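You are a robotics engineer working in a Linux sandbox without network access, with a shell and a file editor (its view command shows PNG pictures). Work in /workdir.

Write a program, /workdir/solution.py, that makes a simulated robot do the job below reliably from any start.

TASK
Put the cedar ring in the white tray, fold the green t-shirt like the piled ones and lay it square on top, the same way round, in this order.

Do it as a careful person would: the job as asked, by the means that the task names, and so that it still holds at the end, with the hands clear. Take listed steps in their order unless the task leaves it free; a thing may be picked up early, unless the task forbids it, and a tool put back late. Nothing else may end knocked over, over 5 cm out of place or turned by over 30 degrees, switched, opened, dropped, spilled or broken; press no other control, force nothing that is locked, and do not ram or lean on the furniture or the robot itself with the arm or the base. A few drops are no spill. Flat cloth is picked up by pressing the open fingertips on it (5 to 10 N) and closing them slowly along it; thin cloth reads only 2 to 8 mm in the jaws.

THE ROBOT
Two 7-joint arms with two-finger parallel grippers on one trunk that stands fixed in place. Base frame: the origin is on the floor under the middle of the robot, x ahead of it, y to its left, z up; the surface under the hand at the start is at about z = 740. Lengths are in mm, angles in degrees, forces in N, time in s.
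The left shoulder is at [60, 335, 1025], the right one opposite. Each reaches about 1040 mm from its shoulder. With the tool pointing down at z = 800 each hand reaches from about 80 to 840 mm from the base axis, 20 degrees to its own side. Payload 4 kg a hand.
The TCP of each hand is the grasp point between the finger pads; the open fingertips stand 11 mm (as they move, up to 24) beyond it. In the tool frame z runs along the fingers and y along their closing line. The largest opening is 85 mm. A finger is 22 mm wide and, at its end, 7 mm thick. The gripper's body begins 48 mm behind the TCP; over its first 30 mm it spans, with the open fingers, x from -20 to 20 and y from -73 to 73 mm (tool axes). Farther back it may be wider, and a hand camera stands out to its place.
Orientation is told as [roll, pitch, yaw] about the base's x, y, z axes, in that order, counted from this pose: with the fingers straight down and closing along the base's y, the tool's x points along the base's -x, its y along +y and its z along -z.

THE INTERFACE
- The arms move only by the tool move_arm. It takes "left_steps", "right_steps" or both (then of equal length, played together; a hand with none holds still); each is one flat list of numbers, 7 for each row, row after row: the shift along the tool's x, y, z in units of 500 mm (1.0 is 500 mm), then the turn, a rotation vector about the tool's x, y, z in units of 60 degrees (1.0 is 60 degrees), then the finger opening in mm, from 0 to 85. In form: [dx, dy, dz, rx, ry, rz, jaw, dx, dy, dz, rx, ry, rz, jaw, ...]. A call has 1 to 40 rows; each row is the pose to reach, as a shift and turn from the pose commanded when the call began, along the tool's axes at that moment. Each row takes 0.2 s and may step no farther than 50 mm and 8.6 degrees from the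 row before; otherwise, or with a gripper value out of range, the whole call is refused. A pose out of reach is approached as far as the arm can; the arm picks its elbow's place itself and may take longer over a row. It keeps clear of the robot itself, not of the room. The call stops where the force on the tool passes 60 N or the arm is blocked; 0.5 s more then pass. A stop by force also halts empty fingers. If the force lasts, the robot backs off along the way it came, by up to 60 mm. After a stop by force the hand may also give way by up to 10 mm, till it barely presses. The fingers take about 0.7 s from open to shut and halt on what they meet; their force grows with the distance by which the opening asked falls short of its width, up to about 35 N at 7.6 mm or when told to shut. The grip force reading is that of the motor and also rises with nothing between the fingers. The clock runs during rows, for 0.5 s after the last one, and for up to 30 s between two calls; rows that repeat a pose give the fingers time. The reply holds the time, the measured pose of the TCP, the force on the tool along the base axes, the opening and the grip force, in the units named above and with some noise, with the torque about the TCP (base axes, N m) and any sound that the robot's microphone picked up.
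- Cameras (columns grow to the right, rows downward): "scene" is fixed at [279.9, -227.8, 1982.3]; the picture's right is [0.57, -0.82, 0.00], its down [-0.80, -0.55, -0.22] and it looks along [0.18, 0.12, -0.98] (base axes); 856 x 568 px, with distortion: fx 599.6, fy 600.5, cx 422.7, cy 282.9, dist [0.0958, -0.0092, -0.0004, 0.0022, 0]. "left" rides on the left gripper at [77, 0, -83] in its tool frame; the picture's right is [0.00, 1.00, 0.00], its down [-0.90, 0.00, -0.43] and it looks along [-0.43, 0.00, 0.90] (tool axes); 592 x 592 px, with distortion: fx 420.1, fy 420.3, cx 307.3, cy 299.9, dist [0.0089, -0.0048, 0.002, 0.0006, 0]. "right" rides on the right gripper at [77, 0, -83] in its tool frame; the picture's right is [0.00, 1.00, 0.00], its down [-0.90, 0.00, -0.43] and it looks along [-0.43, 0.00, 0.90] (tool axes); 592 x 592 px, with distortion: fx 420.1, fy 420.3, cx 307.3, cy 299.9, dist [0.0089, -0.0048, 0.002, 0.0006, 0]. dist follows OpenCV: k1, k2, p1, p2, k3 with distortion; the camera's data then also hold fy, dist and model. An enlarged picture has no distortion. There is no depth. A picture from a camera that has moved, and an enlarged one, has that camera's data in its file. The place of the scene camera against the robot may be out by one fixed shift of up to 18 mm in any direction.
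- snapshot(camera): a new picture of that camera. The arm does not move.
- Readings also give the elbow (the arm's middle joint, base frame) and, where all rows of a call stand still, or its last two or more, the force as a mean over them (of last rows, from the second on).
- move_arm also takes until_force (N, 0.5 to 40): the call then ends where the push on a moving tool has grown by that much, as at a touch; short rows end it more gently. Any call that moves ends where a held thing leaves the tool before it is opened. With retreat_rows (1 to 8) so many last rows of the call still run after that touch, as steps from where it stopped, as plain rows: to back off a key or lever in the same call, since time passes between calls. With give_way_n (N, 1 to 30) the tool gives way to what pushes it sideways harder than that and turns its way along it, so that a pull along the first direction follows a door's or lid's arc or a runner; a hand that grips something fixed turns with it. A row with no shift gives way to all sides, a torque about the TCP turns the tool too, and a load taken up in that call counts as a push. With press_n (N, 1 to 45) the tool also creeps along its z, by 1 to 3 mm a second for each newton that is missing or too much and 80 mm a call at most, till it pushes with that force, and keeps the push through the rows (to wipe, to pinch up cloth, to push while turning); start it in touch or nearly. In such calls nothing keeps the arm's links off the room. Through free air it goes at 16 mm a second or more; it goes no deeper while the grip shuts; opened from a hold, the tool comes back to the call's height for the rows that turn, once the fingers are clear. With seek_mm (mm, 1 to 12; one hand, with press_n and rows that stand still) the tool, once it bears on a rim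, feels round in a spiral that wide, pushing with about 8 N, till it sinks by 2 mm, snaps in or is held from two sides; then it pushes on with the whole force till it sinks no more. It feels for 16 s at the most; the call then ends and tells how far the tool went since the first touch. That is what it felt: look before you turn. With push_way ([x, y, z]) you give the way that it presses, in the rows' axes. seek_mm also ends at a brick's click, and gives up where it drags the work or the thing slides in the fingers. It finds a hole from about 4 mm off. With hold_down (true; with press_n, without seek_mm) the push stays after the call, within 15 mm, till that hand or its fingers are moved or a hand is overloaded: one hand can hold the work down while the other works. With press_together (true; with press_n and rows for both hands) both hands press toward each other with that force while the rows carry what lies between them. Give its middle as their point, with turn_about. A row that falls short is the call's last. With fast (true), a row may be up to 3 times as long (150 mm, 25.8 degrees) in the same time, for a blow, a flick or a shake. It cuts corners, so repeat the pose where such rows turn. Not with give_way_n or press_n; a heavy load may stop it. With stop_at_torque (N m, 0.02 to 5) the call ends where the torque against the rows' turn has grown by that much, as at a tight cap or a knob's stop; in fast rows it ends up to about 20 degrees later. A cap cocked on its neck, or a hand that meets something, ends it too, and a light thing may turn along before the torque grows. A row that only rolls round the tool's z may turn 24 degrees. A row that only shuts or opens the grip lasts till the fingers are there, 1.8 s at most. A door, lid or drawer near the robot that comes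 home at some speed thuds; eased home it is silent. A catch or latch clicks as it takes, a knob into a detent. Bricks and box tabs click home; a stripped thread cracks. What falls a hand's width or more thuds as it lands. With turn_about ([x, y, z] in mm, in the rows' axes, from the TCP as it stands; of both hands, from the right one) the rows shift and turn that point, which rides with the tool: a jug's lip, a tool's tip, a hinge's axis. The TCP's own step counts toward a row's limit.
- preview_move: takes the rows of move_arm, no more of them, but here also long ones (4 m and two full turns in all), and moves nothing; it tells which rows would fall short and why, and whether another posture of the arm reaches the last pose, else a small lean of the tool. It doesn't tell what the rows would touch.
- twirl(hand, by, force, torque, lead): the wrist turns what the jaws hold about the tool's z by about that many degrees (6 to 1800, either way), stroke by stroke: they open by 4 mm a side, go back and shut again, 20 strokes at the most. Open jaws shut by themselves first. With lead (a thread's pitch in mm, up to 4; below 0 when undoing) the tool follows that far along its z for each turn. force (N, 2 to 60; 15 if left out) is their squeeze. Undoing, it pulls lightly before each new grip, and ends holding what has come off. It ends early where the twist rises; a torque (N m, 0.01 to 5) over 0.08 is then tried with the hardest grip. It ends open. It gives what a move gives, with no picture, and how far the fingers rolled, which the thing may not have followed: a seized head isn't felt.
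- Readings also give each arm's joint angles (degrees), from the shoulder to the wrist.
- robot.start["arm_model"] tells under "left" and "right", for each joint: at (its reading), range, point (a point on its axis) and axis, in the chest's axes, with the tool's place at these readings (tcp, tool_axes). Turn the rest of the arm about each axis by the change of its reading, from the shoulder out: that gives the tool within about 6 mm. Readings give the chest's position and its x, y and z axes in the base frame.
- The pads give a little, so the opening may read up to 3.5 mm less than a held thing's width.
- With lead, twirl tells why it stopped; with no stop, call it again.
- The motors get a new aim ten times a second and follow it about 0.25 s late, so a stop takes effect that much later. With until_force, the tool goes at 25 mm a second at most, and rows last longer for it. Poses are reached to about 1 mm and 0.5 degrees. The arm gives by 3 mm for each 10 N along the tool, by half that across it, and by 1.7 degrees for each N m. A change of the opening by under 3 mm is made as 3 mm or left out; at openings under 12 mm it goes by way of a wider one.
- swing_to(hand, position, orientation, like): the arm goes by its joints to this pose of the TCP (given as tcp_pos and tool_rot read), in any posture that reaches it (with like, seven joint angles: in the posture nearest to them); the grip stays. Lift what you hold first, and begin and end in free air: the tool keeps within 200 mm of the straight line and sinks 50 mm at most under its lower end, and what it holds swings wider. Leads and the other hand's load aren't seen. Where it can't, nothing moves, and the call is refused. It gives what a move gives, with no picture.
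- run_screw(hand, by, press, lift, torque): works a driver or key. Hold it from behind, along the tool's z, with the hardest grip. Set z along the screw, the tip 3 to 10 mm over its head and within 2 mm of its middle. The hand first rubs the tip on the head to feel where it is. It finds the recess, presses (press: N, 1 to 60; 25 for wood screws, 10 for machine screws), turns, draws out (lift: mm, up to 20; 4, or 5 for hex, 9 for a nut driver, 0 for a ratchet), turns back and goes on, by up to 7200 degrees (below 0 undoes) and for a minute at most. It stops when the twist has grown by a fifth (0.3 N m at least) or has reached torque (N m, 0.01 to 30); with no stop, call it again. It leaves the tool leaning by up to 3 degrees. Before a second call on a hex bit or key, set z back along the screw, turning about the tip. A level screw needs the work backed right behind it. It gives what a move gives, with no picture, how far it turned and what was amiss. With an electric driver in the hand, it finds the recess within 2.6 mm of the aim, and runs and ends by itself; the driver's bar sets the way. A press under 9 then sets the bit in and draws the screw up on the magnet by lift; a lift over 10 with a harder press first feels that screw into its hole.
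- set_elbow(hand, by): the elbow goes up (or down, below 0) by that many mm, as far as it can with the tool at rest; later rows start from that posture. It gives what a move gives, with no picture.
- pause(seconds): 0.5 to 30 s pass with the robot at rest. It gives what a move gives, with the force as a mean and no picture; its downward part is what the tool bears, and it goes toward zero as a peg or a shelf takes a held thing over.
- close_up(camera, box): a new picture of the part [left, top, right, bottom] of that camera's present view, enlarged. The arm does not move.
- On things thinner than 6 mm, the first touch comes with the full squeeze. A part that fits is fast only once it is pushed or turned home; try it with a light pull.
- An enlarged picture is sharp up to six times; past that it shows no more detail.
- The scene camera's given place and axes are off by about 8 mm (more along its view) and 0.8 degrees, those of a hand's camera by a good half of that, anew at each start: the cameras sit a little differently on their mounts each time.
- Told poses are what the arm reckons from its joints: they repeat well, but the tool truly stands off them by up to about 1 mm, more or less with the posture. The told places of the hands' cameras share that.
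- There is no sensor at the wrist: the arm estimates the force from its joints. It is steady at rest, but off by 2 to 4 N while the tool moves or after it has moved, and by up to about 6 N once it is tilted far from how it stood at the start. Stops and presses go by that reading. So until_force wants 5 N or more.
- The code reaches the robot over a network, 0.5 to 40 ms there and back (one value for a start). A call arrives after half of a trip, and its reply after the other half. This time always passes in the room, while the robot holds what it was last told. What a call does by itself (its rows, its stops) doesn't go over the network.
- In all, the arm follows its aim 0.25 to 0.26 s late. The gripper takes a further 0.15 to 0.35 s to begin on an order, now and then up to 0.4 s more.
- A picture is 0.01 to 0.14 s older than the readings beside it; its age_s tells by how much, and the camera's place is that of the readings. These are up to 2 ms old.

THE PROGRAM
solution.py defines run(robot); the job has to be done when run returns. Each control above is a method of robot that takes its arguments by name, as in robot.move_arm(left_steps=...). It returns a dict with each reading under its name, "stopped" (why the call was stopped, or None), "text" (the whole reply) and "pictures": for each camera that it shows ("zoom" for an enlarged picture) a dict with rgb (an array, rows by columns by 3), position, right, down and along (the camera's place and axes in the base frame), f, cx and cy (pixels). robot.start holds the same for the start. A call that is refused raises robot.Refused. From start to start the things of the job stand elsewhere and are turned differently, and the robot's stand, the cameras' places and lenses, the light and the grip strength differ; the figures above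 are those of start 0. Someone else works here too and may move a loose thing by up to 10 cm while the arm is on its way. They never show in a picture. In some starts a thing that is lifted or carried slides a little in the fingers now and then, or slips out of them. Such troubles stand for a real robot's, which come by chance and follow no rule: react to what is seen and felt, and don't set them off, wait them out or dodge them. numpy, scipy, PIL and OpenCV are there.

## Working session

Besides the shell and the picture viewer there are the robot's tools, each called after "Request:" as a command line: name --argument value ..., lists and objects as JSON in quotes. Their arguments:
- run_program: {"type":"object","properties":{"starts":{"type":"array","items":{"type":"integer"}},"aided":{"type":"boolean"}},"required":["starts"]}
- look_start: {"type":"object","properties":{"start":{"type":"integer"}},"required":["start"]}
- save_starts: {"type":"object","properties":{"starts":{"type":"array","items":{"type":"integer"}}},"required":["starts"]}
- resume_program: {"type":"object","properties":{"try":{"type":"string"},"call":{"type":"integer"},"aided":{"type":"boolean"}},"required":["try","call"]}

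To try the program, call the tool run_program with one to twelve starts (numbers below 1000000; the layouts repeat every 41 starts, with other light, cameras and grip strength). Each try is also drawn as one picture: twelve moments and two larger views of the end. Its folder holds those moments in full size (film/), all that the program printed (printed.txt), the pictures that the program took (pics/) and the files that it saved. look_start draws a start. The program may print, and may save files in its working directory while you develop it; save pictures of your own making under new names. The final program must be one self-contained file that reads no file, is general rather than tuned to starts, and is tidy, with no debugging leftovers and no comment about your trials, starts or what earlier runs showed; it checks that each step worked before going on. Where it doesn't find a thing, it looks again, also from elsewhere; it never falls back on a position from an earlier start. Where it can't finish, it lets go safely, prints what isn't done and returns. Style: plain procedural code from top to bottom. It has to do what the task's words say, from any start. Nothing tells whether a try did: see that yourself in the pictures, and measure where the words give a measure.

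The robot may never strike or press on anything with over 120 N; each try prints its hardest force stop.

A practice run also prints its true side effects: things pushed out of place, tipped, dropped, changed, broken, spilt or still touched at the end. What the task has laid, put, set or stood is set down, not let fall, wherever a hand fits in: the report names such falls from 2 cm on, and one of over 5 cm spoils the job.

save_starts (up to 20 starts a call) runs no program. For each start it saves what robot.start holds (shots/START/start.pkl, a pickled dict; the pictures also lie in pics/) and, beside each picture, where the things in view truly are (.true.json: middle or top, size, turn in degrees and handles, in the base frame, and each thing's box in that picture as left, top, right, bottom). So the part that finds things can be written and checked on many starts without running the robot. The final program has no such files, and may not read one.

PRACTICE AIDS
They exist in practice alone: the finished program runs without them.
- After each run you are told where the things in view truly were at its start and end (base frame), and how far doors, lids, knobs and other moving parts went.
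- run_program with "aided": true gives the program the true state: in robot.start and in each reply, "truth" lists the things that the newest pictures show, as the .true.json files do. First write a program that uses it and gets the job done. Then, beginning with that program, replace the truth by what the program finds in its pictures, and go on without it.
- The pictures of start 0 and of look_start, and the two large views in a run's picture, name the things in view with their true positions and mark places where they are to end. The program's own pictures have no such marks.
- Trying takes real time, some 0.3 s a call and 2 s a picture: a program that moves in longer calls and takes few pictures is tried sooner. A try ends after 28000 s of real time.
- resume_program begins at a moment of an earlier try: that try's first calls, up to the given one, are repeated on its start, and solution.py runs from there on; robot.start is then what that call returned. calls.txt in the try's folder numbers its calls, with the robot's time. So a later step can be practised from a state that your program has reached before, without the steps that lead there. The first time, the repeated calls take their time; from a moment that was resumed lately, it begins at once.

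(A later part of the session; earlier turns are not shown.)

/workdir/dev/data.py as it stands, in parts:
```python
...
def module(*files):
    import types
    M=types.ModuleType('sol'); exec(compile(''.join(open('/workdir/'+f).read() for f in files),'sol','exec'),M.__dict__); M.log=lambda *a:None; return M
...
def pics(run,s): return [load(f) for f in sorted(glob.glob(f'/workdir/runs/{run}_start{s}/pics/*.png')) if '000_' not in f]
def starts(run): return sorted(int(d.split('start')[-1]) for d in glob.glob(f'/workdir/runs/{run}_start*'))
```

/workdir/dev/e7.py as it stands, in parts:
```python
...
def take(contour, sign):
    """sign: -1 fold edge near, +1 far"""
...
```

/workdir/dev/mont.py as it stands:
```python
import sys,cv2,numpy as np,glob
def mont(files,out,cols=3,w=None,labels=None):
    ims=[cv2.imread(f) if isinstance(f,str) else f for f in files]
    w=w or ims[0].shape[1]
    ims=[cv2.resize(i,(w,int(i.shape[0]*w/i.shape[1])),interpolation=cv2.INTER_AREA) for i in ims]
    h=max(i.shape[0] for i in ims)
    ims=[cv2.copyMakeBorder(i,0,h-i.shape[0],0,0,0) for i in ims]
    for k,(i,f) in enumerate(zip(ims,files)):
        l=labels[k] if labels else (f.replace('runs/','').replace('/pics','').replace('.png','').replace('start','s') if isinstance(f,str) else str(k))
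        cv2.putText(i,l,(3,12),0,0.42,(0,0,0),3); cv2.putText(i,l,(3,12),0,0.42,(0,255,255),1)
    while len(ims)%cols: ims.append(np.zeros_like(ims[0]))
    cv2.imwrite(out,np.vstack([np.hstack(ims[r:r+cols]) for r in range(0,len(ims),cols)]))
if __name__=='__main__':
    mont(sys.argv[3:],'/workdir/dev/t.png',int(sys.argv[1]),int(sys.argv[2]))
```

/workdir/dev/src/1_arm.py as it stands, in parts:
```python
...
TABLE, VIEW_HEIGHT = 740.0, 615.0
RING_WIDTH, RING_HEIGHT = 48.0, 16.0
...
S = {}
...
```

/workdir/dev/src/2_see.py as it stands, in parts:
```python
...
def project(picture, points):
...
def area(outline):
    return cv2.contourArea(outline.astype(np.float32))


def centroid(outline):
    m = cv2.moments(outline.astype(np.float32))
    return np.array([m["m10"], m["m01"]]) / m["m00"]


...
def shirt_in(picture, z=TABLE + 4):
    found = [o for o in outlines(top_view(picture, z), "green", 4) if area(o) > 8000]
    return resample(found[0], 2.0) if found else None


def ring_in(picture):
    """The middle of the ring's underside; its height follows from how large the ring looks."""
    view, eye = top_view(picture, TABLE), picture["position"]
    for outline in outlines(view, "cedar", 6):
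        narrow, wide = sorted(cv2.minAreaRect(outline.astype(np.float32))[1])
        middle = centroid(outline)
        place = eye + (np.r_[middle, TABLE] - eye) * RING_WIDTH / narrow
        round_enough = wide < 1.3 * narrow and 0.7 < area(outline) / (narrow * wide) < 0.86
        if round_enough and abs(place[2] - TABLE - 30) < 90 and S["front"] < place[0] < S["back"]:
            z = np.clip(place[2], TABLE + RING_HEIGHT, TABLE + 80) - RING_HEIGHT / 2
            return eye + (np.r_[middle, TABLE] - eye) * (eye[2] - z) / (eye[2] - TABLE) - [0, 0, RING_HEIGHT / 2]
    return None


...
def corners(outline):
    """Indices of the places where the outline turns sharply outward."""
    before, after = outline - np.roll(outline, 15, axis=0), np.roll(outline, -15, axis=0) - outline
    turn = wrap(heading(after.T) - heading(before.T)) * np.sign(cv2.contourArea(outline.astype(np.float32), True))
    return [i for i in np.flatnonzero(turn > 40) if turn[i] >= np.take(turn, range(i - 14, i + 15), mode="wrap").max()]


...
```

```bash
cd /workdir/dev; cat sheet.py crop.py t4.py data.py t5.py m7.py mock.py; ls ../runs | tail -30; ls ../runs/012_start13 ../runs/012_start13/pics; cat ../runs/012_start13/log.txt | cut -c1-260
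```

```text
"""sheet.py RUN width [starts|-] [lo hi]: top views of the shirt after the ring step"""
import sys,glob,cv2,numpy as np,re,json
sys.path.insert(0,'/workdir/dev')
from mont import mont
run=sys.argv[1]; w=int(sys.argv[2]); sel=sys.argv[3].split(',') if len(sys.argv)>3 and sys.argv[3]!='-' else None
lo,hi=(int(sys.argv[4]),int(sys.argv[5])) if len(sys.argv)>5 else (0,99)
rows=[]
for d in sorted(glob.glob(f'/workdir/runs/{run}_start*'),key=lambda d:int(d.split('start')[-1])):
    if sel and d.split('start')[-1] not in sel: continue
    fs=[f for f in sorted(glob.glob(d+'/pics/*_left.png')+glob.glob(d+'/pics/*_right.png')) if '000_' not in f]
    try:
        L=open(d+'/log.txt').read(); k=re.search(r'first shirt picture (\d+)',L)
        k=int(k.group(1)) if k else int(re.findall(r'pic (\d+)',L[:L.index('shirt: misfit')])[-1])-1
    except Exception: k=0
    fs=fs[k:]
    fs=fs[lo:hi] if hi else fs[lo:]
    if fs: rows.append([(cv2.imread(f)[20:460,85:525],d.split('start')[-1]+':'+f.split('/')[-1][:3]) for f in fs])
n=max(map(len,rows)); ims=[];ls=[]
for r in rows:
    r=r+[(np.zeros((440,440,3),np.uint8),'')]*(n-len(r)); ims+=[x[0] for x in r]; ls+=[x[1] for x in r]
mont(ims,'/workdir/dev/t.png',n,w,ls)
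"""crop.py RUN cols width half s:pic ... : rectified crops round the shirt (pic 'L' = last, 'L1' = the one before)"""
from data import *
from mont import mont
M=module('dev/src/1_arm.py','dev/src/2_see.py')
run,cols,w,half=sys.argv[1],int(sys.argv[2]),int(sys.argv[3]),float(sys.argv[4]); ims=[];ls=[]
for a in sys.argv[5:]:
    s,k=a.split(':'); fs=[f for f in sorted(glob.glob(f'/workdir/runs/{run}_start{s}/pics/*_left.png')) if '000_' not in f]
    f=fs[-1-int(k[1:] or 0)] if k[0]=='L' else [f for f in fs if f.split('/')[-1].startswith(k.zfill(3))][0]
    p=load(f); p['camera']='left'; M.S.clear(); z=744
    o=M.shirt_in(p); c=M.rectangle(o)[0]
    if c[1]>330: z=792; o=M.shirt_in(p,z); c=M.rectangle(o)[0]
    t=np.linspace(half,-half,w); G=np.dstack(np.meshgrid(t,t,indexing='ij'))+c
    im=cv2.remap(p['rgb'],*M.project(p,np.dstack([G,np.full((w,w),z)])),cv2.INTER_CUBIC)[...,::-1].astype(np.float32)
    im=np.clip(im*125/np.median(im[w//3:2*w//3,w//3:2*w//3,1]),0,255).astype(np.uint8)
    ims.append(im); ls.append(a+' %.0fx%.0f'%tuple(M.rectangle(o)[1]))
mont(ims,'t.png',cols,w,ls)
from data import *
from mont import mont
M=module('dev/src/1_arm.py','dev/src/2_see.py'); ims=[];ls=[]
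for s in starts('011'):
    M.S.clear(); p=pics('011',s)[1]; p['camera']='left'; o=M.shirt_in(p); v=M.top_view(p,744)
    im=p['rgb'][...,::-1].copy(); px=lambda q: np.round(np.column_stack(M.project(p,np.c_[q,np.full(len(q),744)]))).astype(np.int32)
    c=M.centroid(o); t=''
    for w,col in ((80,(255,0,0)),(100,(0,0,255)),(120,(0,255,255))):
        core=M.outlines(v,'green',w)[0]; d=M.cKDTree(core).query(o)[0]
        score=np.array([np.take(d,range(i-15,i+16),mode='wrap').mean() for i in range(len(o))]); i=score.argmax()
        other=score[np.linalg.norm(o-o[i],axis=1)>90].max(); t+=' %.0f/%.0f'%(score[i],other)
        cv2.polylines(im,[px(core)],True,col,1); cv2.circle(im,tuple(px(o[[i]])[0].tolist()),3,col,-1)
    x,y=px(c[None])[0]; ims.append(im[y-105:y+105,x-105:x+105]); ls.append(str(s)+t)
mont(ims,'t.png',6,260,ls)
import glob,json,sys,numpy as np,cv2,importlib.util
sys.path.insert(0,'/workdir/dev')
from topview import load
def module(*files):
    import types
    M=types.ModuleType('sol'); exec(compile(''.join(open('/workdir/'+f).read() for f in files),'sol','exec'),M.__dict__); M.log=lambda *a:None; return M
def things(s): return {t['name']:t for t in json.load(open(f'/workdir/shots/{s if s<40 else 27}/pics/000_scene.true.json'))['things']}
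def offset(s): return np.array(things(s)['tee tray']['top'])-[717,-460,744]
def pics(run,s): return [load(f) for f in sorted(glob.glob(f'/workdir/runs/{run}_start{s}/pics/*.png')) if '000_' not in f]
def starts(run): return sorted(int(d.split('start')[-1]) for d in glob.glob(f'/workdir/runs/{run}_start*'))
from data import *
import re
M=module('dev/src/1_arm.py','dev/src/2_see.py'); run=sys.argv[1]
for s in starts(run):
    L=open(f'/workdir/runs/{run}_start{s}/log.txt').read(); o=offset(s)
    fs=[f for f in sorted(glob.glob(f'/workdir/runs/{run}_start{s}/pics/*.png')) if '000_' not in f]
    truth={int(a):np.array(eval(b)) for a,b in re.findall(r'pic (\d+) ring (\[.*\])',L)}
    M.S.clear(); M.S.update(front=335+o[0],back=833+o[0]); out=[]
    for k,f in enumerate(fs[:max(truth)],1):
        p=load(f); p['camera']=f.split('_')[-1][:-4]; r=M.ring_in(p)
        out.append(('-' if k not in truth else 'miss%d'%k) if r is None else 'FALSE%d'%k if k not in truth else '%.0f'%np.linalg.norm((r-truth[k])[:2]))
    print(s,' '.join(out))
import pickle,os
from data import *
from mock import Mock
REF=module('solution.py')
def real(run,s,k):
    REF.S.clear(); p=[p for p in pics(run,s) if p['position'][2]>1250][k]; p['camera']='left'
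    return REF.shirt_in(p)-offset(s)[:2]
heapA,heapB,cone,tee=real('011',1,1),real('011',7,1),real('009',13,0),real('009',13,1)
for s in map(int,sys.argv[1:]):
    M=module('solution.py'); st=pickle.load(open(f'/workdir/shots/{s}/start.pkl','rb')); o=offset(s); print(s,o)
    M.log=lambda *a: print('    LOG',*a) if a[0] in('trouble',) else None
    r=Mock(M,st); o2=o[:2]
    def survey():
        for h in M.HANDS[::-1]: M.swing(h,M.rest_pose(h))
        M.look_down('left',(420,50)); [M.look_down('left',o2+[508,4],y) for y in (90.,180.)]
        M.S.update(front=335+o[0],back=833+o[0],middle=o[1]-17,spot=np.array([o[0]+420,-150+o[1]/2])); r.grip=48
    M.survey=survey
    rings=iter([o+[485,455,782]]*2+[np.array([o[0]+420,-150+o[1]/2,740])]*2+[o+[690,-460,744]])
    M.ring_in=lambda p:next(rings)
    M.tray_in=lambda p:dict(middle=o2+[717,-460],size=np.array([220,290]),angle=0)
    def pile_in(p): r.grip=3; M.S['pile top']=782; return dict(middle=o2+[482,460],size=np.array([211,175]),angle=1)
    M.pile_in=pile_in
    def shape(clip=(-300,300),u0=0,origin=None,a=180):
        p=M.resample(M.SHIRT,2.); p[:,1]=np.clip(p[:,1],*clip); p[:,0]=np.maximum(p[:,0],u0); return M.resample(p@M.frame(a)+(origin if origin is not None else [o[0]+795,M.centre_line()]),2.)
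    def seq():
        yield (heapB if s in (0,7,8,9,14) else heapA)+o2,None
        yield cone+o2,None
        yield tee+o2,None
        yield shape(),np.zeros(2)
        side=1 if o[1]>=0 else -1
        yield shape(origin=[o[0]+570,-side*35],a=90*side),None
        yield shape(),None
        if M.V['side']=='seq': yield shape((-300,160)),None
        yield shape((-300,95)),None
        if M.V['side']=='seq': yield shape((-160,95)),None
        yield shape((-95,95)),None
        yield shape((-95,95),210),None
    it=seq()
    def see(): M.look_down('left',[M.S['front']+150,M.S['middle']]); return next(it)
    M.see_shirt=see; M.shirt_in=lambda *a: shape((-95,95),210)
    M.run(r); print('  time',round(r.t),r.n,M.V['side'],M.V['right'])
"""Kinematic stand-in: checks limits and arm clearance along all rows."""
import sys, numpy as np
from scipy.spatial.transform import Rotation as Rot
class Mock:
    class Refused(Exception): pass
    def __init__(s,M,start):
        s.M=M; s.start=start; s.t=0; s.n=0; s.grip=3
        s.P={h:np.array(start[h+'_tcp_pos'],float) for h in M.HANDS}
        s.R={h:Rot.from_euler('xyz',start[h+'_tool_rot'],degrees=True).as_matrix()@M.DOWN for h in M.HANDS}
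        s.J={h:85. for h in M.HANDS}
    def pose(s,h):
        M=s.M; R=s.R[h]; lean=M.unit(R[:2,2])*M.arccos(-R[2,2]); yaw=-M.heading((M.tool_axes(0.,lean).T@R)[:2,0])
        return np.r_[s.P[h]+24*R[:,2],yaw,lean,0]
    def reply(s):
        r={'stopped':None,'t':s.t,'text':''}
        for h in s.M.HANDS:
            r[h+'_tcp_pos']=s.P[h].tolist(); r[h+'_tool_rot']=Rot.from_matrix(s.R[h]@s.M.DOWN.T).as_euler('xyz',degrees=True).tolist()
            r[h+'_force']=[0,0,0]; r[h+'_opening']=max(s.J[h],s.grip); r[h+'_grasp_force']=0; r[h+'_joint angles']=[0]*7; r[h+'_elbow']=s.M.elbow_place(h,s.pose(h)).tolist()
        return r
    def check(s):
        M=s.M; Q={h:s.pose(h) for h in M.HANDS}; w=[]
        L={h:np.vstack([M.arm_line(h,Q[h]),np.linspace(s.P[h]-100*s.R[h][:,2],s.P[h]-100*s.R[h][:,2]+55*s.R[h][:,0],4)]) for h in Q}
        c=M.cdist(*L.values()).min()
        if c<112: w.append(('clear',round(c)))
        for h in Q:
            out,up,el,wr,far=M.posture(h,Q[h])
            if far>722 or far<255: w.append((h+' far',round(far)))
            if wr>113: w.append((h+' q6',round(wr)))
            x=s.R[h][:,0]; z=s.R[h][:,2]; n=np.r_[M.way(out+90),0]; ax=np.cross(z,n)
            q7=np.degrees(np.arctan2(x@n,x@ax/np.linalg.norm(ax)))
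            if abs(q7)>160: w.append((h+' q7',round(q7)))
        return w
    def move_arm(s,left_steps=None,right_steps=None,**k):
        rows={h:np.reshape(v,(-1,7)) for h,v in (('left',left_steps),('right',right_steps)) if v}
        P0=dict(s.P); R0=dict(s.R); worst={}; stop=None
        for i in range(len(next(iter(rows.values())))):
            for h,r in rows.items():
                p=P0[h]+R0[h]@r[i,:3]*500; R=R0[h]@Rot.from_rotvec(r[i,3:6]*60,degrees=True).as_matrix()
                assert np.linalg.norm(p-s.P[h])<=50.0 and np.degrees(Rot.from_matrix(s.R[h].T@R).magnitude())<=8.6 and 0<=r[i,6]<=85,(h,i)
                s.P[h],s.R[h],s.J[h]=p,R,r[i,6]
            s.t+=0.2
            for key,v in s.check():
                if key not in worst or (v<worst[key][0] if key=='clear' or v<300 and 'far' in key else abs(v)>abs(worst[key][0])): worst[key]=(v,i,s.pose('left').round().astype(int).tolist()[:6],s.pose('right').round().astype(int).tolist()[:6])
            if 'until_force' in k and i>=(5 if len(rows)==1 else 1): stop='as much as was asked'; break
        s.t+=0.5; s.n+=1
        f=sys._getframe(2); where=f.f_code.co_name+'<'+f.f_back.f_code.co_name
        for key,v in worst.items(): print('  ',where,key,v)
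        return dict(s.reply(),stopped=stop)
    def swing_to(s,hand,position,orientation,like):
        s.P[hand]=np.array(position); s.R[hand]=Rot.from_euler('xyz',orientation,degrees=True).as_matrix()@s.M.DOWN; s.t+=6
        return s.reply()
    def snapshot(s,camera):
        r=s.reply(); r['pictures']={camera:dict(position=np.zeros(3),right=np.zeros(3),down=np.zeros(3))}; return r
009_start5
009_start6
009_start7
009_start8
009_start9
010_start13
011_start1
011_start10
011_start16
011_start19
011_start22
011_start25
011_start27
011_start3
011_start30
011_start34
011_start40
011_start7
012_start0
012_start13
012_start14
012_start2
012_start23
012_start3
012_start4
012_start5
012_start6
012_start7
012_start8
012_start9
../runs/012_start13:
calls.txt
film
film.png
log.txt
pics
printed.txt
solution.py

../runs/012_start13/pics:
000_left.json
000_left.png
000_right.json
000_right.png
000_scene.json
000_scene.png
006_left.json
006_left.png
009_left.json
009_left.png
011_left.json
011_left.png
012_left.json
012_left.png
015_right.json
015_right.png
017_left.json
017_left.png
021_left.json
021_left.png
031_left.json
031_left.png
034_right.json
034_right.png
037_right.json
037_right.png
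048_left.json
048_left.png
050_right.json
050_right.png
054_right.json
054_right.png
064_right.json
064_right.png
067_right.json
067_right.png
069_left.json
069_left.png
076_left.json
076_left.png
078_left.json
078_left.png
089_left.json
089_left.png
100_left.json
100_left.png
111_left.json
111_left.png
122_left.json
122_left.png
134_left.json
134_left.png
144_left.json
144_left.png
[  0.0    0] 13 {'lays': 7, 'pick': 0, 'toward': 1, 'hang': 466, 'hem_in': 5, 'x0': 5, 'short': 20, 'corner_u': 20, 'side': 'cross', 'half_u': 18, 'half_in': 6, 'hem_to': 390, 'right': (95, 22), 'fold_side': 22, 'fold_in': 8, 'fold_jaw': 44}
[  7.8    5] swing right [-10.3, 4.6, -1.7, 95.3, 0.0, 80.1, 8.5]
[ 15.7   10] swing left [-8.4, 4.6, 0.1, 95.4, 0.1, 80.0, 8.5]
[ 18.8   14]   pic 1 ring [485.0, 455.0, 790.0]
[ 18.8   14]   pic 1 tee [[489, 0, 741], [561, 9, 741], [617, -94, 741], [513, 81, 741]] neck [652.0, -18.0, 745.0] open 0.2 top 851.0 corners [[666, -40], [497, 104], [467, 55], [616, -113]]
[ 22.7   18]   pic 2 ring [485.0, 455.0, 790.0]
[ 22.7   18]   pic 2 tee [[489, 0, 741], [561, 9, 741], [617, -94, 741], [513, 81, 741]] neck [652.0, -18.0, 745.0] open 0.2 top 851.0 corners [[666, -40], [497, 104], [467, 55], [616, -113]]
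[ 25.8   21]   pic 3 ring [485.0, 455.0, 790.0]
[ 25.8   21]   pic 3 tee [[489, 0, 741], [561, 9, 741], [617, -94, 741], [513, 81, 741]] neck [652.0, -18.0, 745.0] open 0.2 top 851.0 corners [[666, -40], [497, 104], [467, 55], [616, -113]]
[ 25.8   22]   pic 4 ring [485.0, 455.0, 790.0]
[ 25.8   22]   pic 4 tee [[489, 0, 741], [561, 9, 741], [617, -94, 741], [513, 81, 741]] neck [652.0, -18.0, 745.0] open 0.2 top 851.0 corners [[666, -40], [497, 104], [467, 55], [616, -113]]
[ 25.8   22] table 335.1 836.1 -12.8
[ 25.8   22] error [4.6, -2.4] spot [412.3, -64.6]
[ 29.3   27]   pic 5 ring [485.0, 455.0, 790.0]
[ 29.3   27]   pic 5 tee [[489, 0, 741], [561, 9, 741], [617, -94, 741], [513, 81, 741]] neck [652.0, -18.0, 745.0] open 0.2 top 851.0 corners [[666, -40], [497, 104], [467, 55], [616, -113]]
[ 31.1   30]   pic 6 ring [485.0, 455.0, 790.0]
[ 31.1   30]   pic 6 tee [[489, 0, 741], [561, 9, 741], [617, -94, 741], [513, 81, 741]] neck [652.0, -18.0, 745.0] open 0.2 top 851.0 corners [[666, -40], [497, 104], [467, 55], [616, -113]]
[ 31.1   30] ring? [929.3, 91.2, 662.9] 42.6 73.8 0.8 0.0
[ 31.1   30] ring? [486.7, 457.0, 774.4] 50.9 52.5 0.8 1.100000023841858
[ 31.1   30] ring at [487.0, 457.3, 758.4] False
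[ 35.7   35]   pic 7 ring [485.0, 455.0, 790.0]
[ 35.7   35]   pic 7 tee [[489, 0, 741], [561, 9, 741], [617, -94, 741], [513, 81, 741]] neck [652.0, -18.0, 745.0] open 0.2 top 851.0 corners [[666, -40], [497, 104], [467, 55], [616, -113]]
[ 35.7   35] ring? [489.9, 455.1, 795.1] 69.8 73.1 0.8 2.0999999046325684
[ 39.4   38] ground 780.3 ring [485. 455. 779.] |l [485, 455, 771, 180, 0, 0] F [-1.1, 0.1, 2.7] jaw 72.4 0.1
[ 41.3   41] ring |l [485, 455, 779, 180, 0, 0] F [0.0, 0.6, 1.5] jaw 47.3 31.7
[ 48.1   50] set True |l [411, -64, 738, 180, 0, 0] F [0.1, 1.6, 1.7] jaw 46.2 29.4
[ 52.4   56]   pic 8 ring [412.0, -65.0, 748.0]
[ 52.4   56]   pic 8 tee [[489, 0, 741], [561, 9, 741], [617, -94, 741], [513, 81, 741]] neck [652.0, -18.0, 745.0] open 0.2 top 851.0 corners [[666, -40], [497, 104], [467, 55], [616, -113]]
[ 52.4   56] ring? [879.1, 159.0, 734.8] 47.6 68.9 0.8 0.0
[ 52.4   56] ring? [407.7, -70.8, 688.9] 44.3 46.0 0.8 0.4000000059604645
[ 52.4   56] ring at [412.8, -65.3, 740.0] True
[ 55.7   61]   pic 9 ring [412.0, -65.0, 748.0]
[ 55.7   61]   pic 9 tee [[489, 0, 741], [561, 9, 741], [617, -94, 741], [513, 81, 741]] neck [652.0, -18.0, 745.0] open 0.2 top 851.0 corners [[666, -40], [497, 104], [467, 55], [616, -113]]
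[ 60.4   65]   pic 10 ring [412.0, -65.0, 748.0]
[ 60.4   65]   pic 10 tee [[489, 0, 741], [561, 9, 741], [617, -94, 741], [513, 81, 741]] neck [652.0, -18.0, 745.0] open 0.2 top 851.0 corners [[666, -40], [497, 104], [467, 55], [616, -113]]
[ 60.4   65] ring? [414.4, -66.5, 760.4] 55.1 59.3 0.8 2.4000000953674316
[ 64.2   71] ground 740.7 ring [410. -67. 744.] |r [410, -67, 731, 180, 0, 0] F [3.3, 0.1, 1.1] jaw 72.4 0.6
[ 66.2   72] ring |r [410, -66, 740, 180, 0, 0] F [3.8, 1.1, -0.6] jaw 46.2 31.7
[ 68.8   75] !! stopped in row 12 (right hand): the held thing left the tool; the commanded pose is now the measured one [[22.4, 4.2, 34.0, 96.5, -2.4, 79.8, 11.8], [-7.2, 40.7, -20.3, 89.8, 16.4, 52.4, -18.7]] {'right': [565.0, -282.0, 821.0, 180.0, 0.0, 0.0,
[ 68.8   75] trouble stopped in row 12 (right hand): the held thing left the tool; the commanded pose is now the measured one
[ 76.1   83]   pic 11 ring [531.0, -230.0, 748.0]
[ 76.1   83]   pic 11 tee [[489, 0, 741], [561, 9, 741], [617, -94, 741], [513, 81, 741]] neck [652.0, -18.0, 745.0] open 0.2 top 851.0 corners [[666, -40], [497, 104], [467, 55], [616, -113]]
[ 76.1   84] ring? [853.6, 148.0, 774.9] 50.9 68.9 0.9 0.0
[ 76.1   84] ring? [536.5, -242.9, 716.8] 46.3 49.9 0.8 1.100000023841858
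[ 76.1   84] ring at [532.9, -231.4, 740.0] True
[ 78.8   87]   pic 12 ring [531.0, -230.0, 748.0]
[ 78.8   87]   pic 12 tee [[489, 0, 741], [561, 9, 741], [617, -94, 741], [513, 81, 741]] neck [652.0, -18.0, 745.0] open 0.2 top 851.0 corners [[666, -40], [497, 104], [467, 55], [616, -113]]
[ 83.9   93]   pic 13 ring [531.0, -230.0, 748.0]
[ 83.9   93]   pic 13 tee [[489, 0, 741], [561, 9, 741], [617, -94, 741], [513, 81, 741]] neck [652.0, -18.0, 745.0] open 0.2 top 851.0 corners [[666, -40], [497, 104], [467, 55], [616, -113]]
[ 83.9   93] ring? [532.0, -231.8, 758.1] 54.2 59.3 0.8 2.5
[ 87.6   96] ground 740.7 ring [ 527. -232.  742.] |r [528, -232, 731, 180, 0, 0] F [2.4, 0.3, 0.2] jaw 72.4 0.2
[ 89.6   98] ring |r [528, -232, 740, 180, 0, 0] F [1.4, 1.5, -0.3] jaw 46.2 31.7
[ 95.3  110] set True |r [699, -469, 744, 180, 0, 0] F [2.0, 0.4, 0.4] jaw 46.2 31.4
[ 99.9  121]   pic 14 ring [700.0, -469.0, 752.0]
[ 99.9  121]   pic 14 tee [[489, 0, 741], [561, 9, 741], [617, -94, 741], [513, 81, 741]] neck [652.0, -18.0, 745.0] open 0.2 top 851.0 corners [[666, -40], [497, 104], [467, 55], [616, -113]]
[ 99.9  121] ring? [436.2, -499.3, 582.6] 38.2 75.6 0.9 0.10000000149011612
[ 99.9  121] ring? [804.7, -888.4, 608.8] 39.6 131.0 0.5 0.0
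[ 99.9  121] ring? [726.3, -473.1, 689.4] 44.4 47.6 0.8 0.8999999761581421
[ 99.9  121] ring at [703.3, -471.4, 740.0] True
[100.7  127]   pic 15 ring [700.0, -469.0, 752.0]
[100.7  127]   pic 15 tee [[489, 0, 741], [561, 9, 741], [617, -94, 741], [513, 81, 741]] neck [652.0, -18.0, 745.0] open 0.2 top 851.0 corners [[666, -40], [497, 104], [467, 55], [616, -113]]
[103.1  132]   pic 16 tee [[489, 0, 741], [561, 9, 741], [617, -94, 741], [513, 81, 741]] neck [652.0, -18.0, 745.0] open 0.2 top 851.0 corners [[666, -40], [497, 104], [467, 55], [616, -113]]
[103.1  132] pile [483.4, 461.2] [213.3, 176.9] 1.9 [25.700000762939453, 11.399999618530273]
[110.3  142] pile top 782.3
[114.3  149]   pic 17 tee [[489, 0, 741], [561, 9, 741], [617, -94, 741], [513, 81, 741]] neck [652.0, -18.0, 745.0] open 0.2 top 851.0 corners [[666, -40], [497, 104], [467, 55], [616, -113]]
[114.3  149] pile [483.3, 461.2] [212.4, 176.1] 1.9 [25.799999237060547, 11.699999809265137]
[117.6  154]   pic 18 tee [[489, 0, 741], [561, 9, 741], [617, -94, 741], [513, 81, 741]] neck [652.0, -18.0, 745.0] open 0.2 top 851.0 corners [[666, -40], [497, 104], [467, 55], [616, -113]]
[117.6  154] shirt: misfit 22.7 [675.6, -97.5] 167.1 mark None hem None span 245.8
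[125.7  185] touch |l [501, 90, 737, 18, 0, 0] F [-0.4, 0.9, 8.8] jaw 41.1 1.3
[127.4  203] shut [0.] |l [501, 90, 740, 18, 0, 0] F [0.9, -0.2, 8.6] jaw 2.4 30.9
[138.4  310] drawn |l [546, 223, 755, 161, 0, 0] F [0.7, 0.7, 0.4] jaw 2.4 30.5
[143.7  329]   pic 19 tee [[489, -86, 778], [602, -123, 742], [521, -67, 741], [540, 209, 754]] neck [490.0, 19.0, 741.0] open 0.3 top 794.0 corners [[652, -129], [551, 233], [497, 184], [473, -127]]
[143.7  330] hem? [653.4, -126.1] [573.9, 181.4] 317.7 24.1 [22.5, 77.6] 51.7
[143.7  330] shirt: misfit 20.0 [601.7, -144.1] 83.0 mark None hem None span 386.1
[149.1  352] touch |l [535, 218, 737, 191, 0, 0] F [-0.8, 0.3, 8.8] jaw 40.8 1.3 |r [617, -134, 737, 192, 0, 0] F [-0.9, 0.4, 7.2] jaw 40.5 1.3
[152.3  392] shut [0.  0.4] |l [535, 218, 740, 191, 0, 0] F [0.1, -0.4, 6.3] jaw 2.7 31.8 |r [617, -134, 740, 192, 0, 0] F [1.2, 0.7, 6.1] jaw 4.4 31.8
[158.2  447] taut |l [466, 225, 1149, 180, 10, -1] F [1.4, -3.3, 0.1] jaw 2.7 32.0 |r [464, -224, 1150, 180, 10, 0] F [2.6, 5.7, -1.6] jaw 4.1 32.0
[168.2  508]   pic 20 tee [[611, -97, 756], [736, -260, 744], [436, -105, 741], [764, 207, 750]] neck [537.0, 112.0, 742.0] open 0.7 top 769.0 corners [[778, 203], [568, 159], [436, -117], [734, -269]]
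[168.2  508] hem? [437.5, -115.3] [741.7, -266.0] 339.6 54.9 [24.6, 20.3] 81.7
[168.2  508] hem? [771.9, 209.2] [502.5, 93.3] 293.2 32.8 [27.2, 62.5] 70.3
[168.2  508] hem? [571.0, 158.5] [437.5, -115.3] 304.6 33.6 [56.5, 21.6] 61.4
[168.2  508] shirt: misfit 13.4 [846.4, -176.6] 137.5 mark None hem None span 477.4
[174.7  528] touch |l [765, 199, 737, 144, 2, -1] F [-0.4, 1.4, 4.9] jaw 40.1 0.3 |r [738, -255, 737, 183, 0, 0] F [1.0, 1.0, 3.4] jaw 40.1 0.6
[177.3  552] shut [1.5 1.9] |l [765, 199, 739, 144, 2, -1] F [-0.3, -0.1, 5.3] jaw 2.4 31.6 |r [738, -255, 738, 183, 0, 0] F [2.1, 2.0, 3.9] jaw 3.7 31.4
[183.5  594] taut |l [465, 259, 1151, 180, 10, 0] F [-0.2, -1.5, -0.2] jaw 2.4 32.1 |r [465, -260, 1150, 180, 10, 0] F [2.2, 5.4, -1.8] jaw 3.7 31.8
[192.8  645]   pic 21 tee [[688, -36, 756], [741, -264, 746], [443, -113, 747], [743, 259, 754]] neck [535.0, 125.0, 743.0] open 0.8 top 764.0 corners [[761, 256], [554, 175], [443, -125], [741, -264]]
[192.8  645] hem? [444.7, -123.0] [748.5, -261.1] 333.8 59.5 [25.5, 16.8] 81.8
[192.8  645] hem? [813.3, -148.9] [774.1, 177.5] 328.7 32.0 [75.1, 89.9] 93.9
[192.8  645] hem? [759.9, 261.5] [493.1, 95.1] 314.5 33.7 [37.1, 64.6] 65.9
[192.8  645] hem? [553.9, 172.2] [444.7, -123.0] 314.7 30.8 [66.5, 17.3] 53.4
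[192.8  645] shirt: misfit 11.7 [847.6, -143.8] 140.5 mark None hem None span 527.0
[198.5  660] touch |l [732, 253, 737, 182, 0, 0] F [0.7, -2.0, 7.0] jaw 39.4 0.0 |r [745, -250, 737, 189, 0, 0] F [2.2, 1.5, 3.7] jaw 40.5 0.5
[200.1  675] shut [0.9 1.4] |l [732, 253, 739, 182, 0, 0] F [1.0, -0.7, 5.1] jaw 2.4 31.9 |r [745, -250, 739, 189, 0, 0] F [3.2, 3.7, 3.4] jaw 2.7 32.2
[205.1  713] taut |l [465, 259, 1150, 180, 10, 0] F [1.2, -1.8, 0.3] jaw 2.4 31.9 |r [465, -259, 1150, 180, 10, 0] F [3.6, 6.5, -2.1] jaw 2.7 31.7
[215.3  768]   pic 22 tee [[622, -54, 742], [741, -266, 748], [449, -103, 747], [768, 257, 748]] neck [547.0, 134.0, 743.0] open 0.7 top 758.0 corners [[779, 252], [567, 183], [448, -114], [755, -256]]
[215.3  768] hem? [450.3, -113.5] [749.7, -266.8] 336.4 63.4 [29.3, 23.4] 91.1
[215.3  768] hem? [777.5, 255.7] [503.1, 105.8] 312.7 34.7 [37.4, 62.3] 67.5
[215.3  768] hem? [568.7, 181.1] [450.3, -113.5] 317.5 33.7 [64.9, 19.7] 57.3
[215.3  768] shirt: misfit 12.1 [854.0, -147.3] 138.9 mark None hem None span 525.8
[221.9  784] touch |l [767, 248, 737, 150, 2, -1] F [0.0, 2.7, 4.3] jaw 40.1 0.8 |r [746, -255, 737, 187, 0, 0] F [1.8, 2.3, 3.4] jaw 40.1 0.8
[228.4  836] shut [1.8 1.4] |l [767, 248, 738, 150, 2, -1] F [1.2, 0.4, 5.3] jaw 2.7 13.3 |r [746, -255, 739, 187, 0, 0] F [2.8, 4.6, 3.7] jaw 3.7 7.7
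[233.5  872] taut |l [466, 260, 1150, 180, 10, 0] F [0.9, -1.3, 1.5] jaw 2.7 12.9 |r [466, -260, 1150, 180, 10, 0] F [-0.8, 3.6, -2.4] jaw 3.7 8.1
[245.2  920]   pic 23 tee [[609, -43, 742], [744, -257, 744], [441, -111, 746], [742, 262, 753]] neck [532.0, 130.0, 743.0] open 0.7 top 759.0 corners [[748, -254], [754, 262], [551, 180], [441, -122]]
[245.2  920] hem? [444.7, -121.8] [752.3, -254.2] 334.9 59.7 [27.3, 26.2] 87.7
[245.2  920] hem? [758.8, 266.2] [489.9, 100.7] 315.7 33.5 [37.1, 64.1] 65.0
[245.2  920] hem? [551.2, 176.7] [444.7, -121.8] 317.0 32.6 [66.7, 18.7] 55.8
[245.2  920] shirt: misfit 12.0 [850.3, -137.0] 141.1 mark None hem None span 522.2
[251.7  934] touch |l [738, 256, 737, 173, 0, 0] F [0.5, -3.9, 8.4] jaw 40.1 0.0 |r [750, -243, 737, 200, 0, 0] F [2.1, 0.1, 2.3] jaw 40.1 1.0
[257.9  991] shut [-0.3  1.6] |l [738, 256, 740, 173, 0, 0] F [0.4, 0.7, 5.5] jaw 3.1 14.1 |r [750, -243, 738, 200, 0, 0] F [2.0, 2.6, 2.6] jaw 3.1 32.3
[262.8 1029] taut |l [465, 259, 1149, 180, 10, 0] F [1.2, -2.1, 1.1] jaw 3.1 14.4 |r [465, -259, 1151, 180, 10, 0] F [2.9, 5.3, -1.8] jaw 3.7 32.4
[272.7 1082]   pic 24 tee [[624, -27, 742], [762, -238, 742], [457, -100, 748], [747, 276, 755]] neck [537.0, 146.0, 742.0] open 0.7 top 761.0 corners [[762, -238], [761, 271], [555, 198], [458, -112]]
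[272.7 1083] hem? [459.2, -108.6] [769.7, -235.4] 335.4 61.8 [26.7, 21.0] 87.3
[272.7 1083] hem? [762.9, 279.9] [495.7, 113.2] 314.9 37.8 [38.6, 62.1] 70.1
[272.7 1083] hem? [556.6, 195.3] [459.2, -108.6] 319.2 33.2 [64.9, 18.5] 57.0
[272.7 1083] shirt: misfit 11.7 [865.4, -111.4] 142.9 mark None hem None span 519.7
[279.1 1100] !! stopped in row 6 (left hand): the arm was blocked (hand on something outside); the commanded pose is now the measured one [[7.0, 64.4, 0.8, 45.2, 3.3, 68.4, -10.1], [3.1, 73.8, -23.0, 32.1, 22.6, 74.7, 2.7]] {'left': [745.0, 269.0, 769.0, 182.0
[279.1 1100] trouble stopped in row 6 (left hand): the arm was blocked (hand on something outside); the commanded pose is now the measured one
[284.5 1128] trouble the shirt does not lie flat
```

```bash
cd /workdir/dev; python sheet.py 012 170 2,4,6,7,23,9 && echo ok
```

```text
ok
```

View /workdir/dev/t.png

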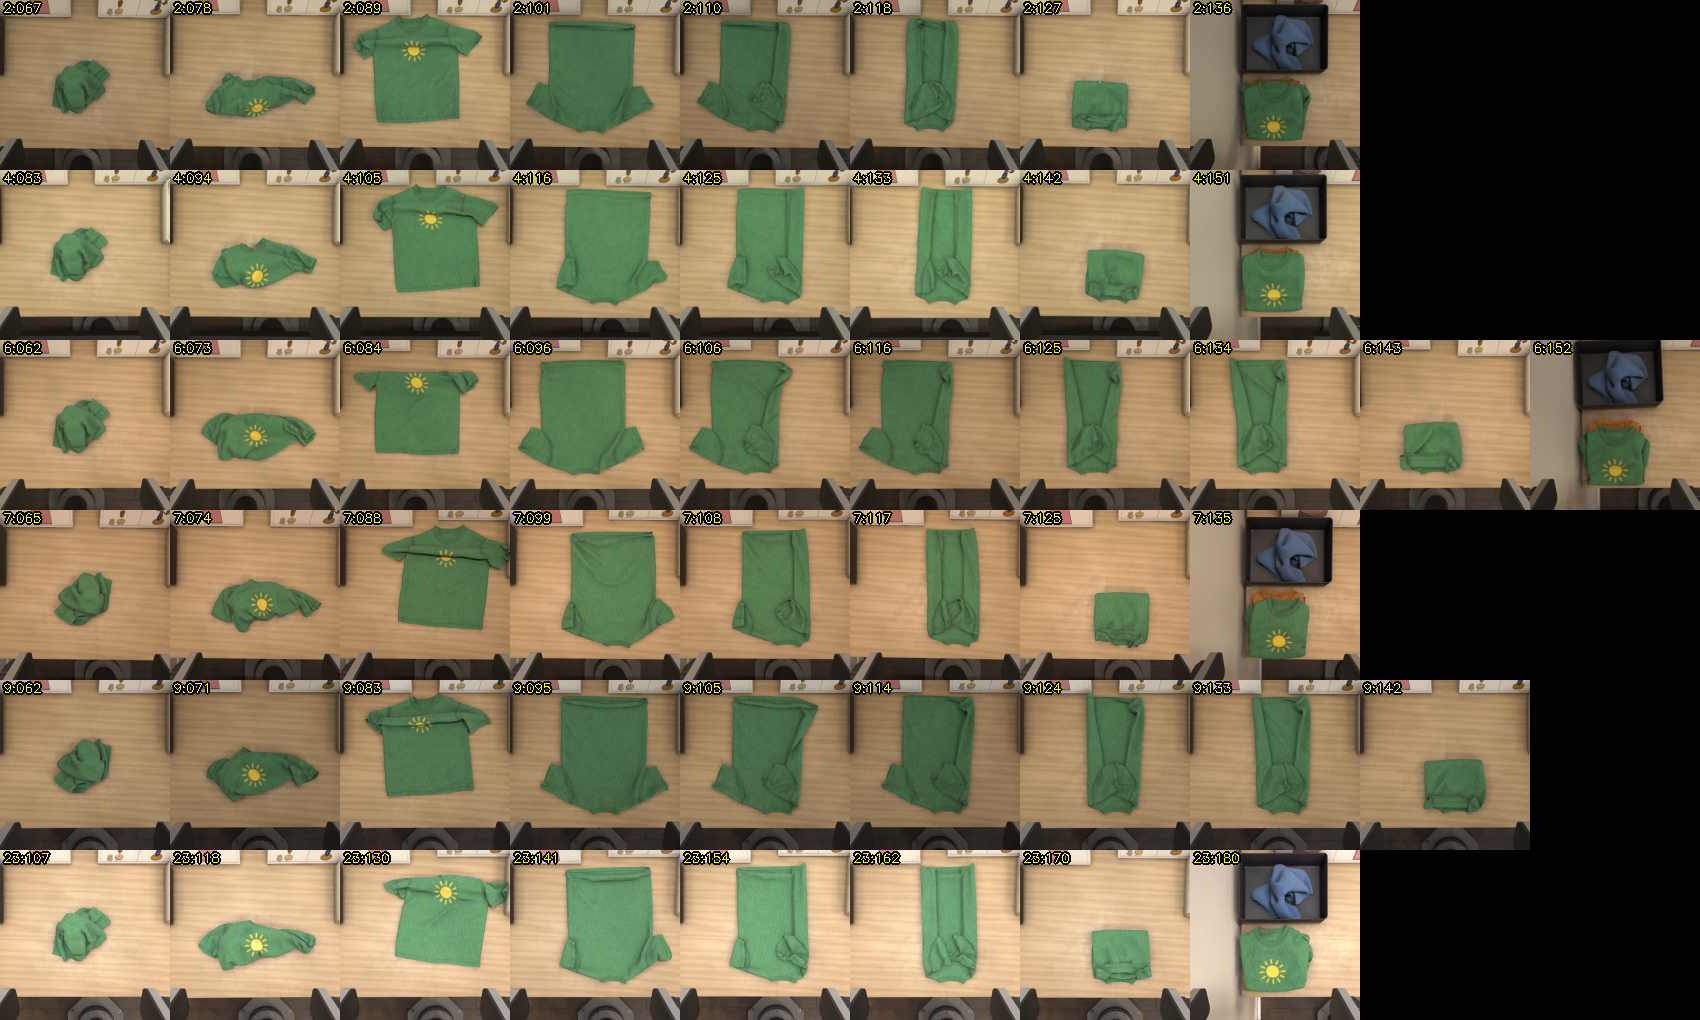

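```bash
cd /workdir/dev; python crop.py 012 6 280 150 2:L1 4:L1 7:L1 23:L1 3:L1 14:L1 2:L 4:L 7:L 23:L 3:L 14:L && echo ok; grep -h "result\|packet" ../runs/012_start{2,4,7,23,3,14}/log.txt; grep -h "pic .* tee" ../runs/012_start4/log.txt | tail -5
```

```text
ok
[247.6  981] packet [443.4, -1.8] [184.6, 208.9] -3.0
[275.6 1183] result [-13.9, -2.1] [202.5, 240.4] -1.1
[271.4 1005] packet [387.4, 88.9] [197.4, 211.8] -3.8
[299.8 1335] result [-11.6, 3.5] [210.5, 216.5] -0.9
[232.2  876] packet [433.4, 76.4] [206.4, 205.0] -2.6
[259.5 1111] result [-30.6, 6.3] [213.1, 220.6] -2.5
[299.9 1123] packet [540.3, 17.2] [205.0, 221.6] 1.0
[328.4 1362] result [-4.6, -7.2] [227.5, 249.0] 2.3
[284.5 1103] packet [374.7, 33.5] [188.2, 221.6] -4.4
[313.8 1314] result [-16.4, 1.2] [209.4, 251.3] 0.9
[240.5 1006] packet [532.7, -10.9] [223.5, 210.3] 7.0
[268.8 1240] result [-8.0, -1.9] [220.1, 235.3] 3.0
[208.6  651]   pic 21 tee [[711, 229, 750], [704, -83, 751], [388, -127, 741], [356, 208, 755]] neck [294.0, 93.0, 742.0] open 0.9 top 767.0 corners [[716, 229], [347, 267], [384, -143], [704, -83]]
[231.6  784]   pic 22 tee [[714, 222, 750], [707, 34, 756], [401, 87, 752], [359, 206, 755]] neck [297.0, 90.0, 743.0] open 0.7 top 774.0 corners [[718, 222], [351, 265], [308, -3], [718, -22]]
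[248.8  871]   pic 23 tee [[711, 118, 757], [709, 40, 756], [403, 91, 752], [350, 164, 745]] neck [298.0, 95.0, 742.0] open 0.6 top 774.0 corners [[725, 173], [321, 194], [308, 1], [720, -16]]
[271.4 1005]   pic 24 tee [[353, 136, 785], [333, 53, 781], [400, 91, 750], [352, 163, 745]] neck [299.0, 95.0, 743.0] open 0.2 top 791.0 corners [[481, 190], [321, 195], [310, 1], [468, -8]]
[299.8 1335]   pic 25 tee [[463, 708, 779], [454, 520, 791], [397, 609, 794], [419, 668, 803]] neck [465.0, 611.0, 784.0] open 0.3 top 824.0 corners [[455, 516], [463, 718], [279, 710], [281, 513]]
```

View /workdir/dev/t.png

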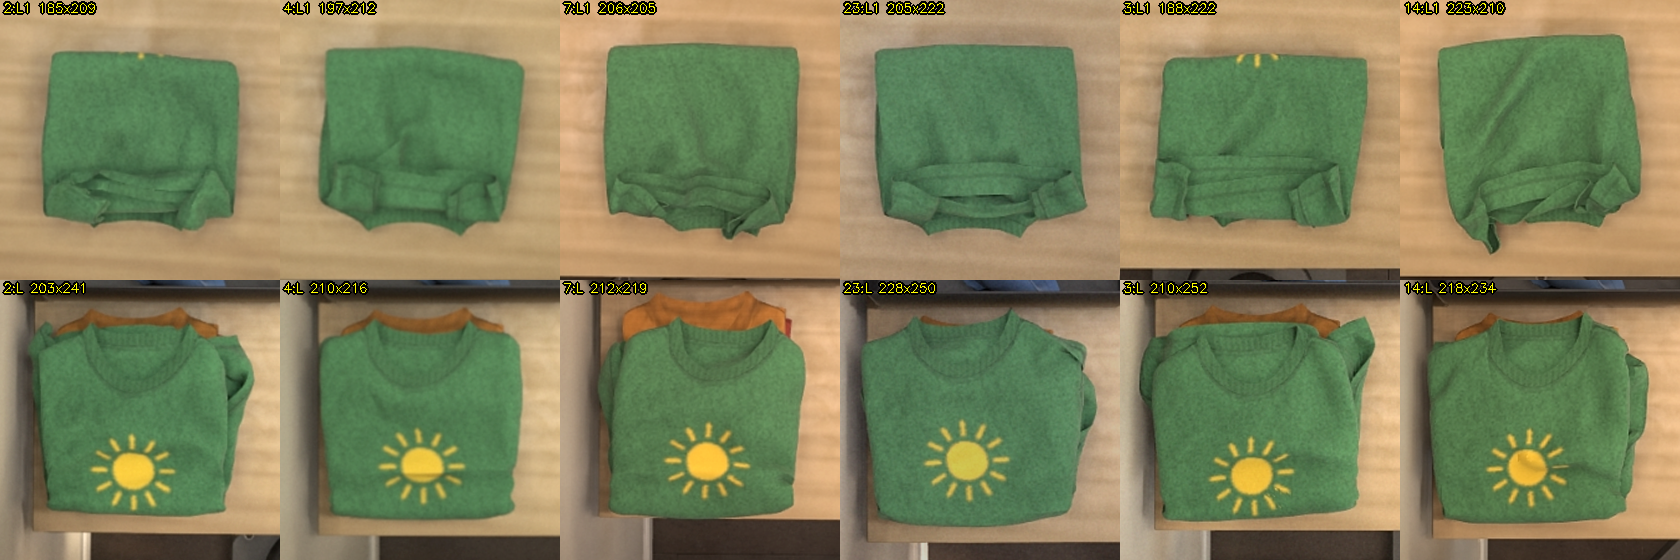

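```bash
cd /workdir/dev; python - <<'E'
import re
p='src/2_see.py'; s=open(p).read()
s=s.replace('''        place = eye + (np.r_[middle, TABLE] - eye) * RING_WIDTH / narrow
        round_enough = wide < 1.3 * narrow and 0.7 < area(outline) / (narrow * wide) < 0.86
        if round_enough and abs(place[2] - TABLE - 30) < 90 and S["front"] < place[0] < S["back"]:
            z = np.clip(place[2], TABLE + RING_HEIGHT, TABLE + 80) - RING_HEIGHT / 2
''','''        top = eye[2] + (TABLE - eye[2]) * RING_WIDTH / narrow
        round_enough = wide < 1.3 * narrow and 0.7 < area(outline) / (narrow * wide) < 0.86
        if round_enough and abs(top - TABLE) < 130 and S["front"] < middle[0] < S["back"]:
            z = np.clip(top, TABLE + RING_HEIGHT, TABLE + 80) - RING_HEIGHT / 2
''')
open(p,'w').write(s)
E
python t5.py 012; python t5.py 011
cat > t4.py <<'E'
from data import *
from mont import mont
M=module('dev/src/1_arm.py','dev/src/2_see.py'); ims=[];ls=[]
def flap_of(outline,w):
    low=outline.min(0)-10
    mask=cv2.fillPoly(np.zeros(np.int32(np.ptp(outline,axis=0))[::-1]+20,np.uint8),[np.int32(outline-low)],1)
    core=np.argwhere(cv2.distanceTransform(mask,cv2.DIST_L2,5).T>w)+low
    rest=np.argwhere(mask.T)+low
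    d=M.cKDTree(core).query(rest)[0]-w
    return rest[d>3],M.cKDTree(core).query(outline)[0]-w
for s in starts('011'):
    M.S.clear(); p=pics('011',s)[2]; p['camera']='left'; o=M.shirt_in(p)
    im=p['rgb'][...,::-1].copy(); px=lambda q: np.round(np.column_stack(M.project(p,np.c_[q,np.full(len(q),744)]))).astype(np.int32)
    c=M.centroid(o); t=''
    for w,col in ((45,(255,0,0)),(55,(0,0,255)),(62,(0,255,255))):
        r,d=flap_of(o,w)
        score=np.array([np.take(d,range(i-20,i+21),mode='wrap').mean() for i in range(len(o))]); i=score.argmax()
        other=score[np.linalg.norm(o-o[i],axis=1)>90].max(); t+=' %.0f/%.0f'%(score[i],other)
        cv2.circle(im,tuple(px(o[[i]])[0].tolist()),3,col,-1)
    for q in px(o[M.corners(o)]): cv2.circle(im,tuple(q.tolist()),2,(255,255,255),-1)
    cv2.polylines(im,[px(o)],True,(255,0,255),1)
    x,y=px(c[None])[0]; ims.append(im[y-105:y+105,x-105:x+105]); ls.append(str(s)+t)
mont(ims,'t.png',6,260,ls)
E
python t4.py && echo ok
```

```text
0 6 miss2 miss3 miss4 miss5 4 6 2 miss9 7 5 5
2 miss1 miss2 miss3 miss4 miss5 7 8 6 8 9 8 8 8
3 miss1 miss2 miss3 miss4 miss5 7 3 7 9 4 6 5
4 942 miss2 miss3 miss4 miss5 6 4 6 7 5 4 6 5 8 8
5 miss1 miss2 miss3 miss4 miss5 6 1 6 2 4 5 5
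6 20 miss2 miss3 miss4 miss5 9 6 6 miss9 2 7 7
7 951 miss2 miss3 miss4 miss5 6 12 8 8 6 6 6
8 miss1 miss2 miss3 miss4 miss5 6 4 8 3 5 8 9
9 miss1 miss2 miss3 miss4 miss5 3 4 0 2 2 5 5
13 22 miss2 miss3 miss4 miss5 5 4 6 2 3 7 1 4 4 5
14 26 miss2 miss3 miss4 miss5 5 5 5 17 7 12 12
23 miss1 miss2 miss3 miss4 miss5 7 4 5 5 5 10 6 5 miss14 6 12 miss17 miss18 9 miss20 miss21 12 11
okTraceback (most recent call last):
  File "/workdir/dev/t5.py", line 9, in <module>
    for k,f in enumerate(fs[:max(truth)],1):
                             ~~~^^^^^^^
ValueError: max() iterable argument is empty
```

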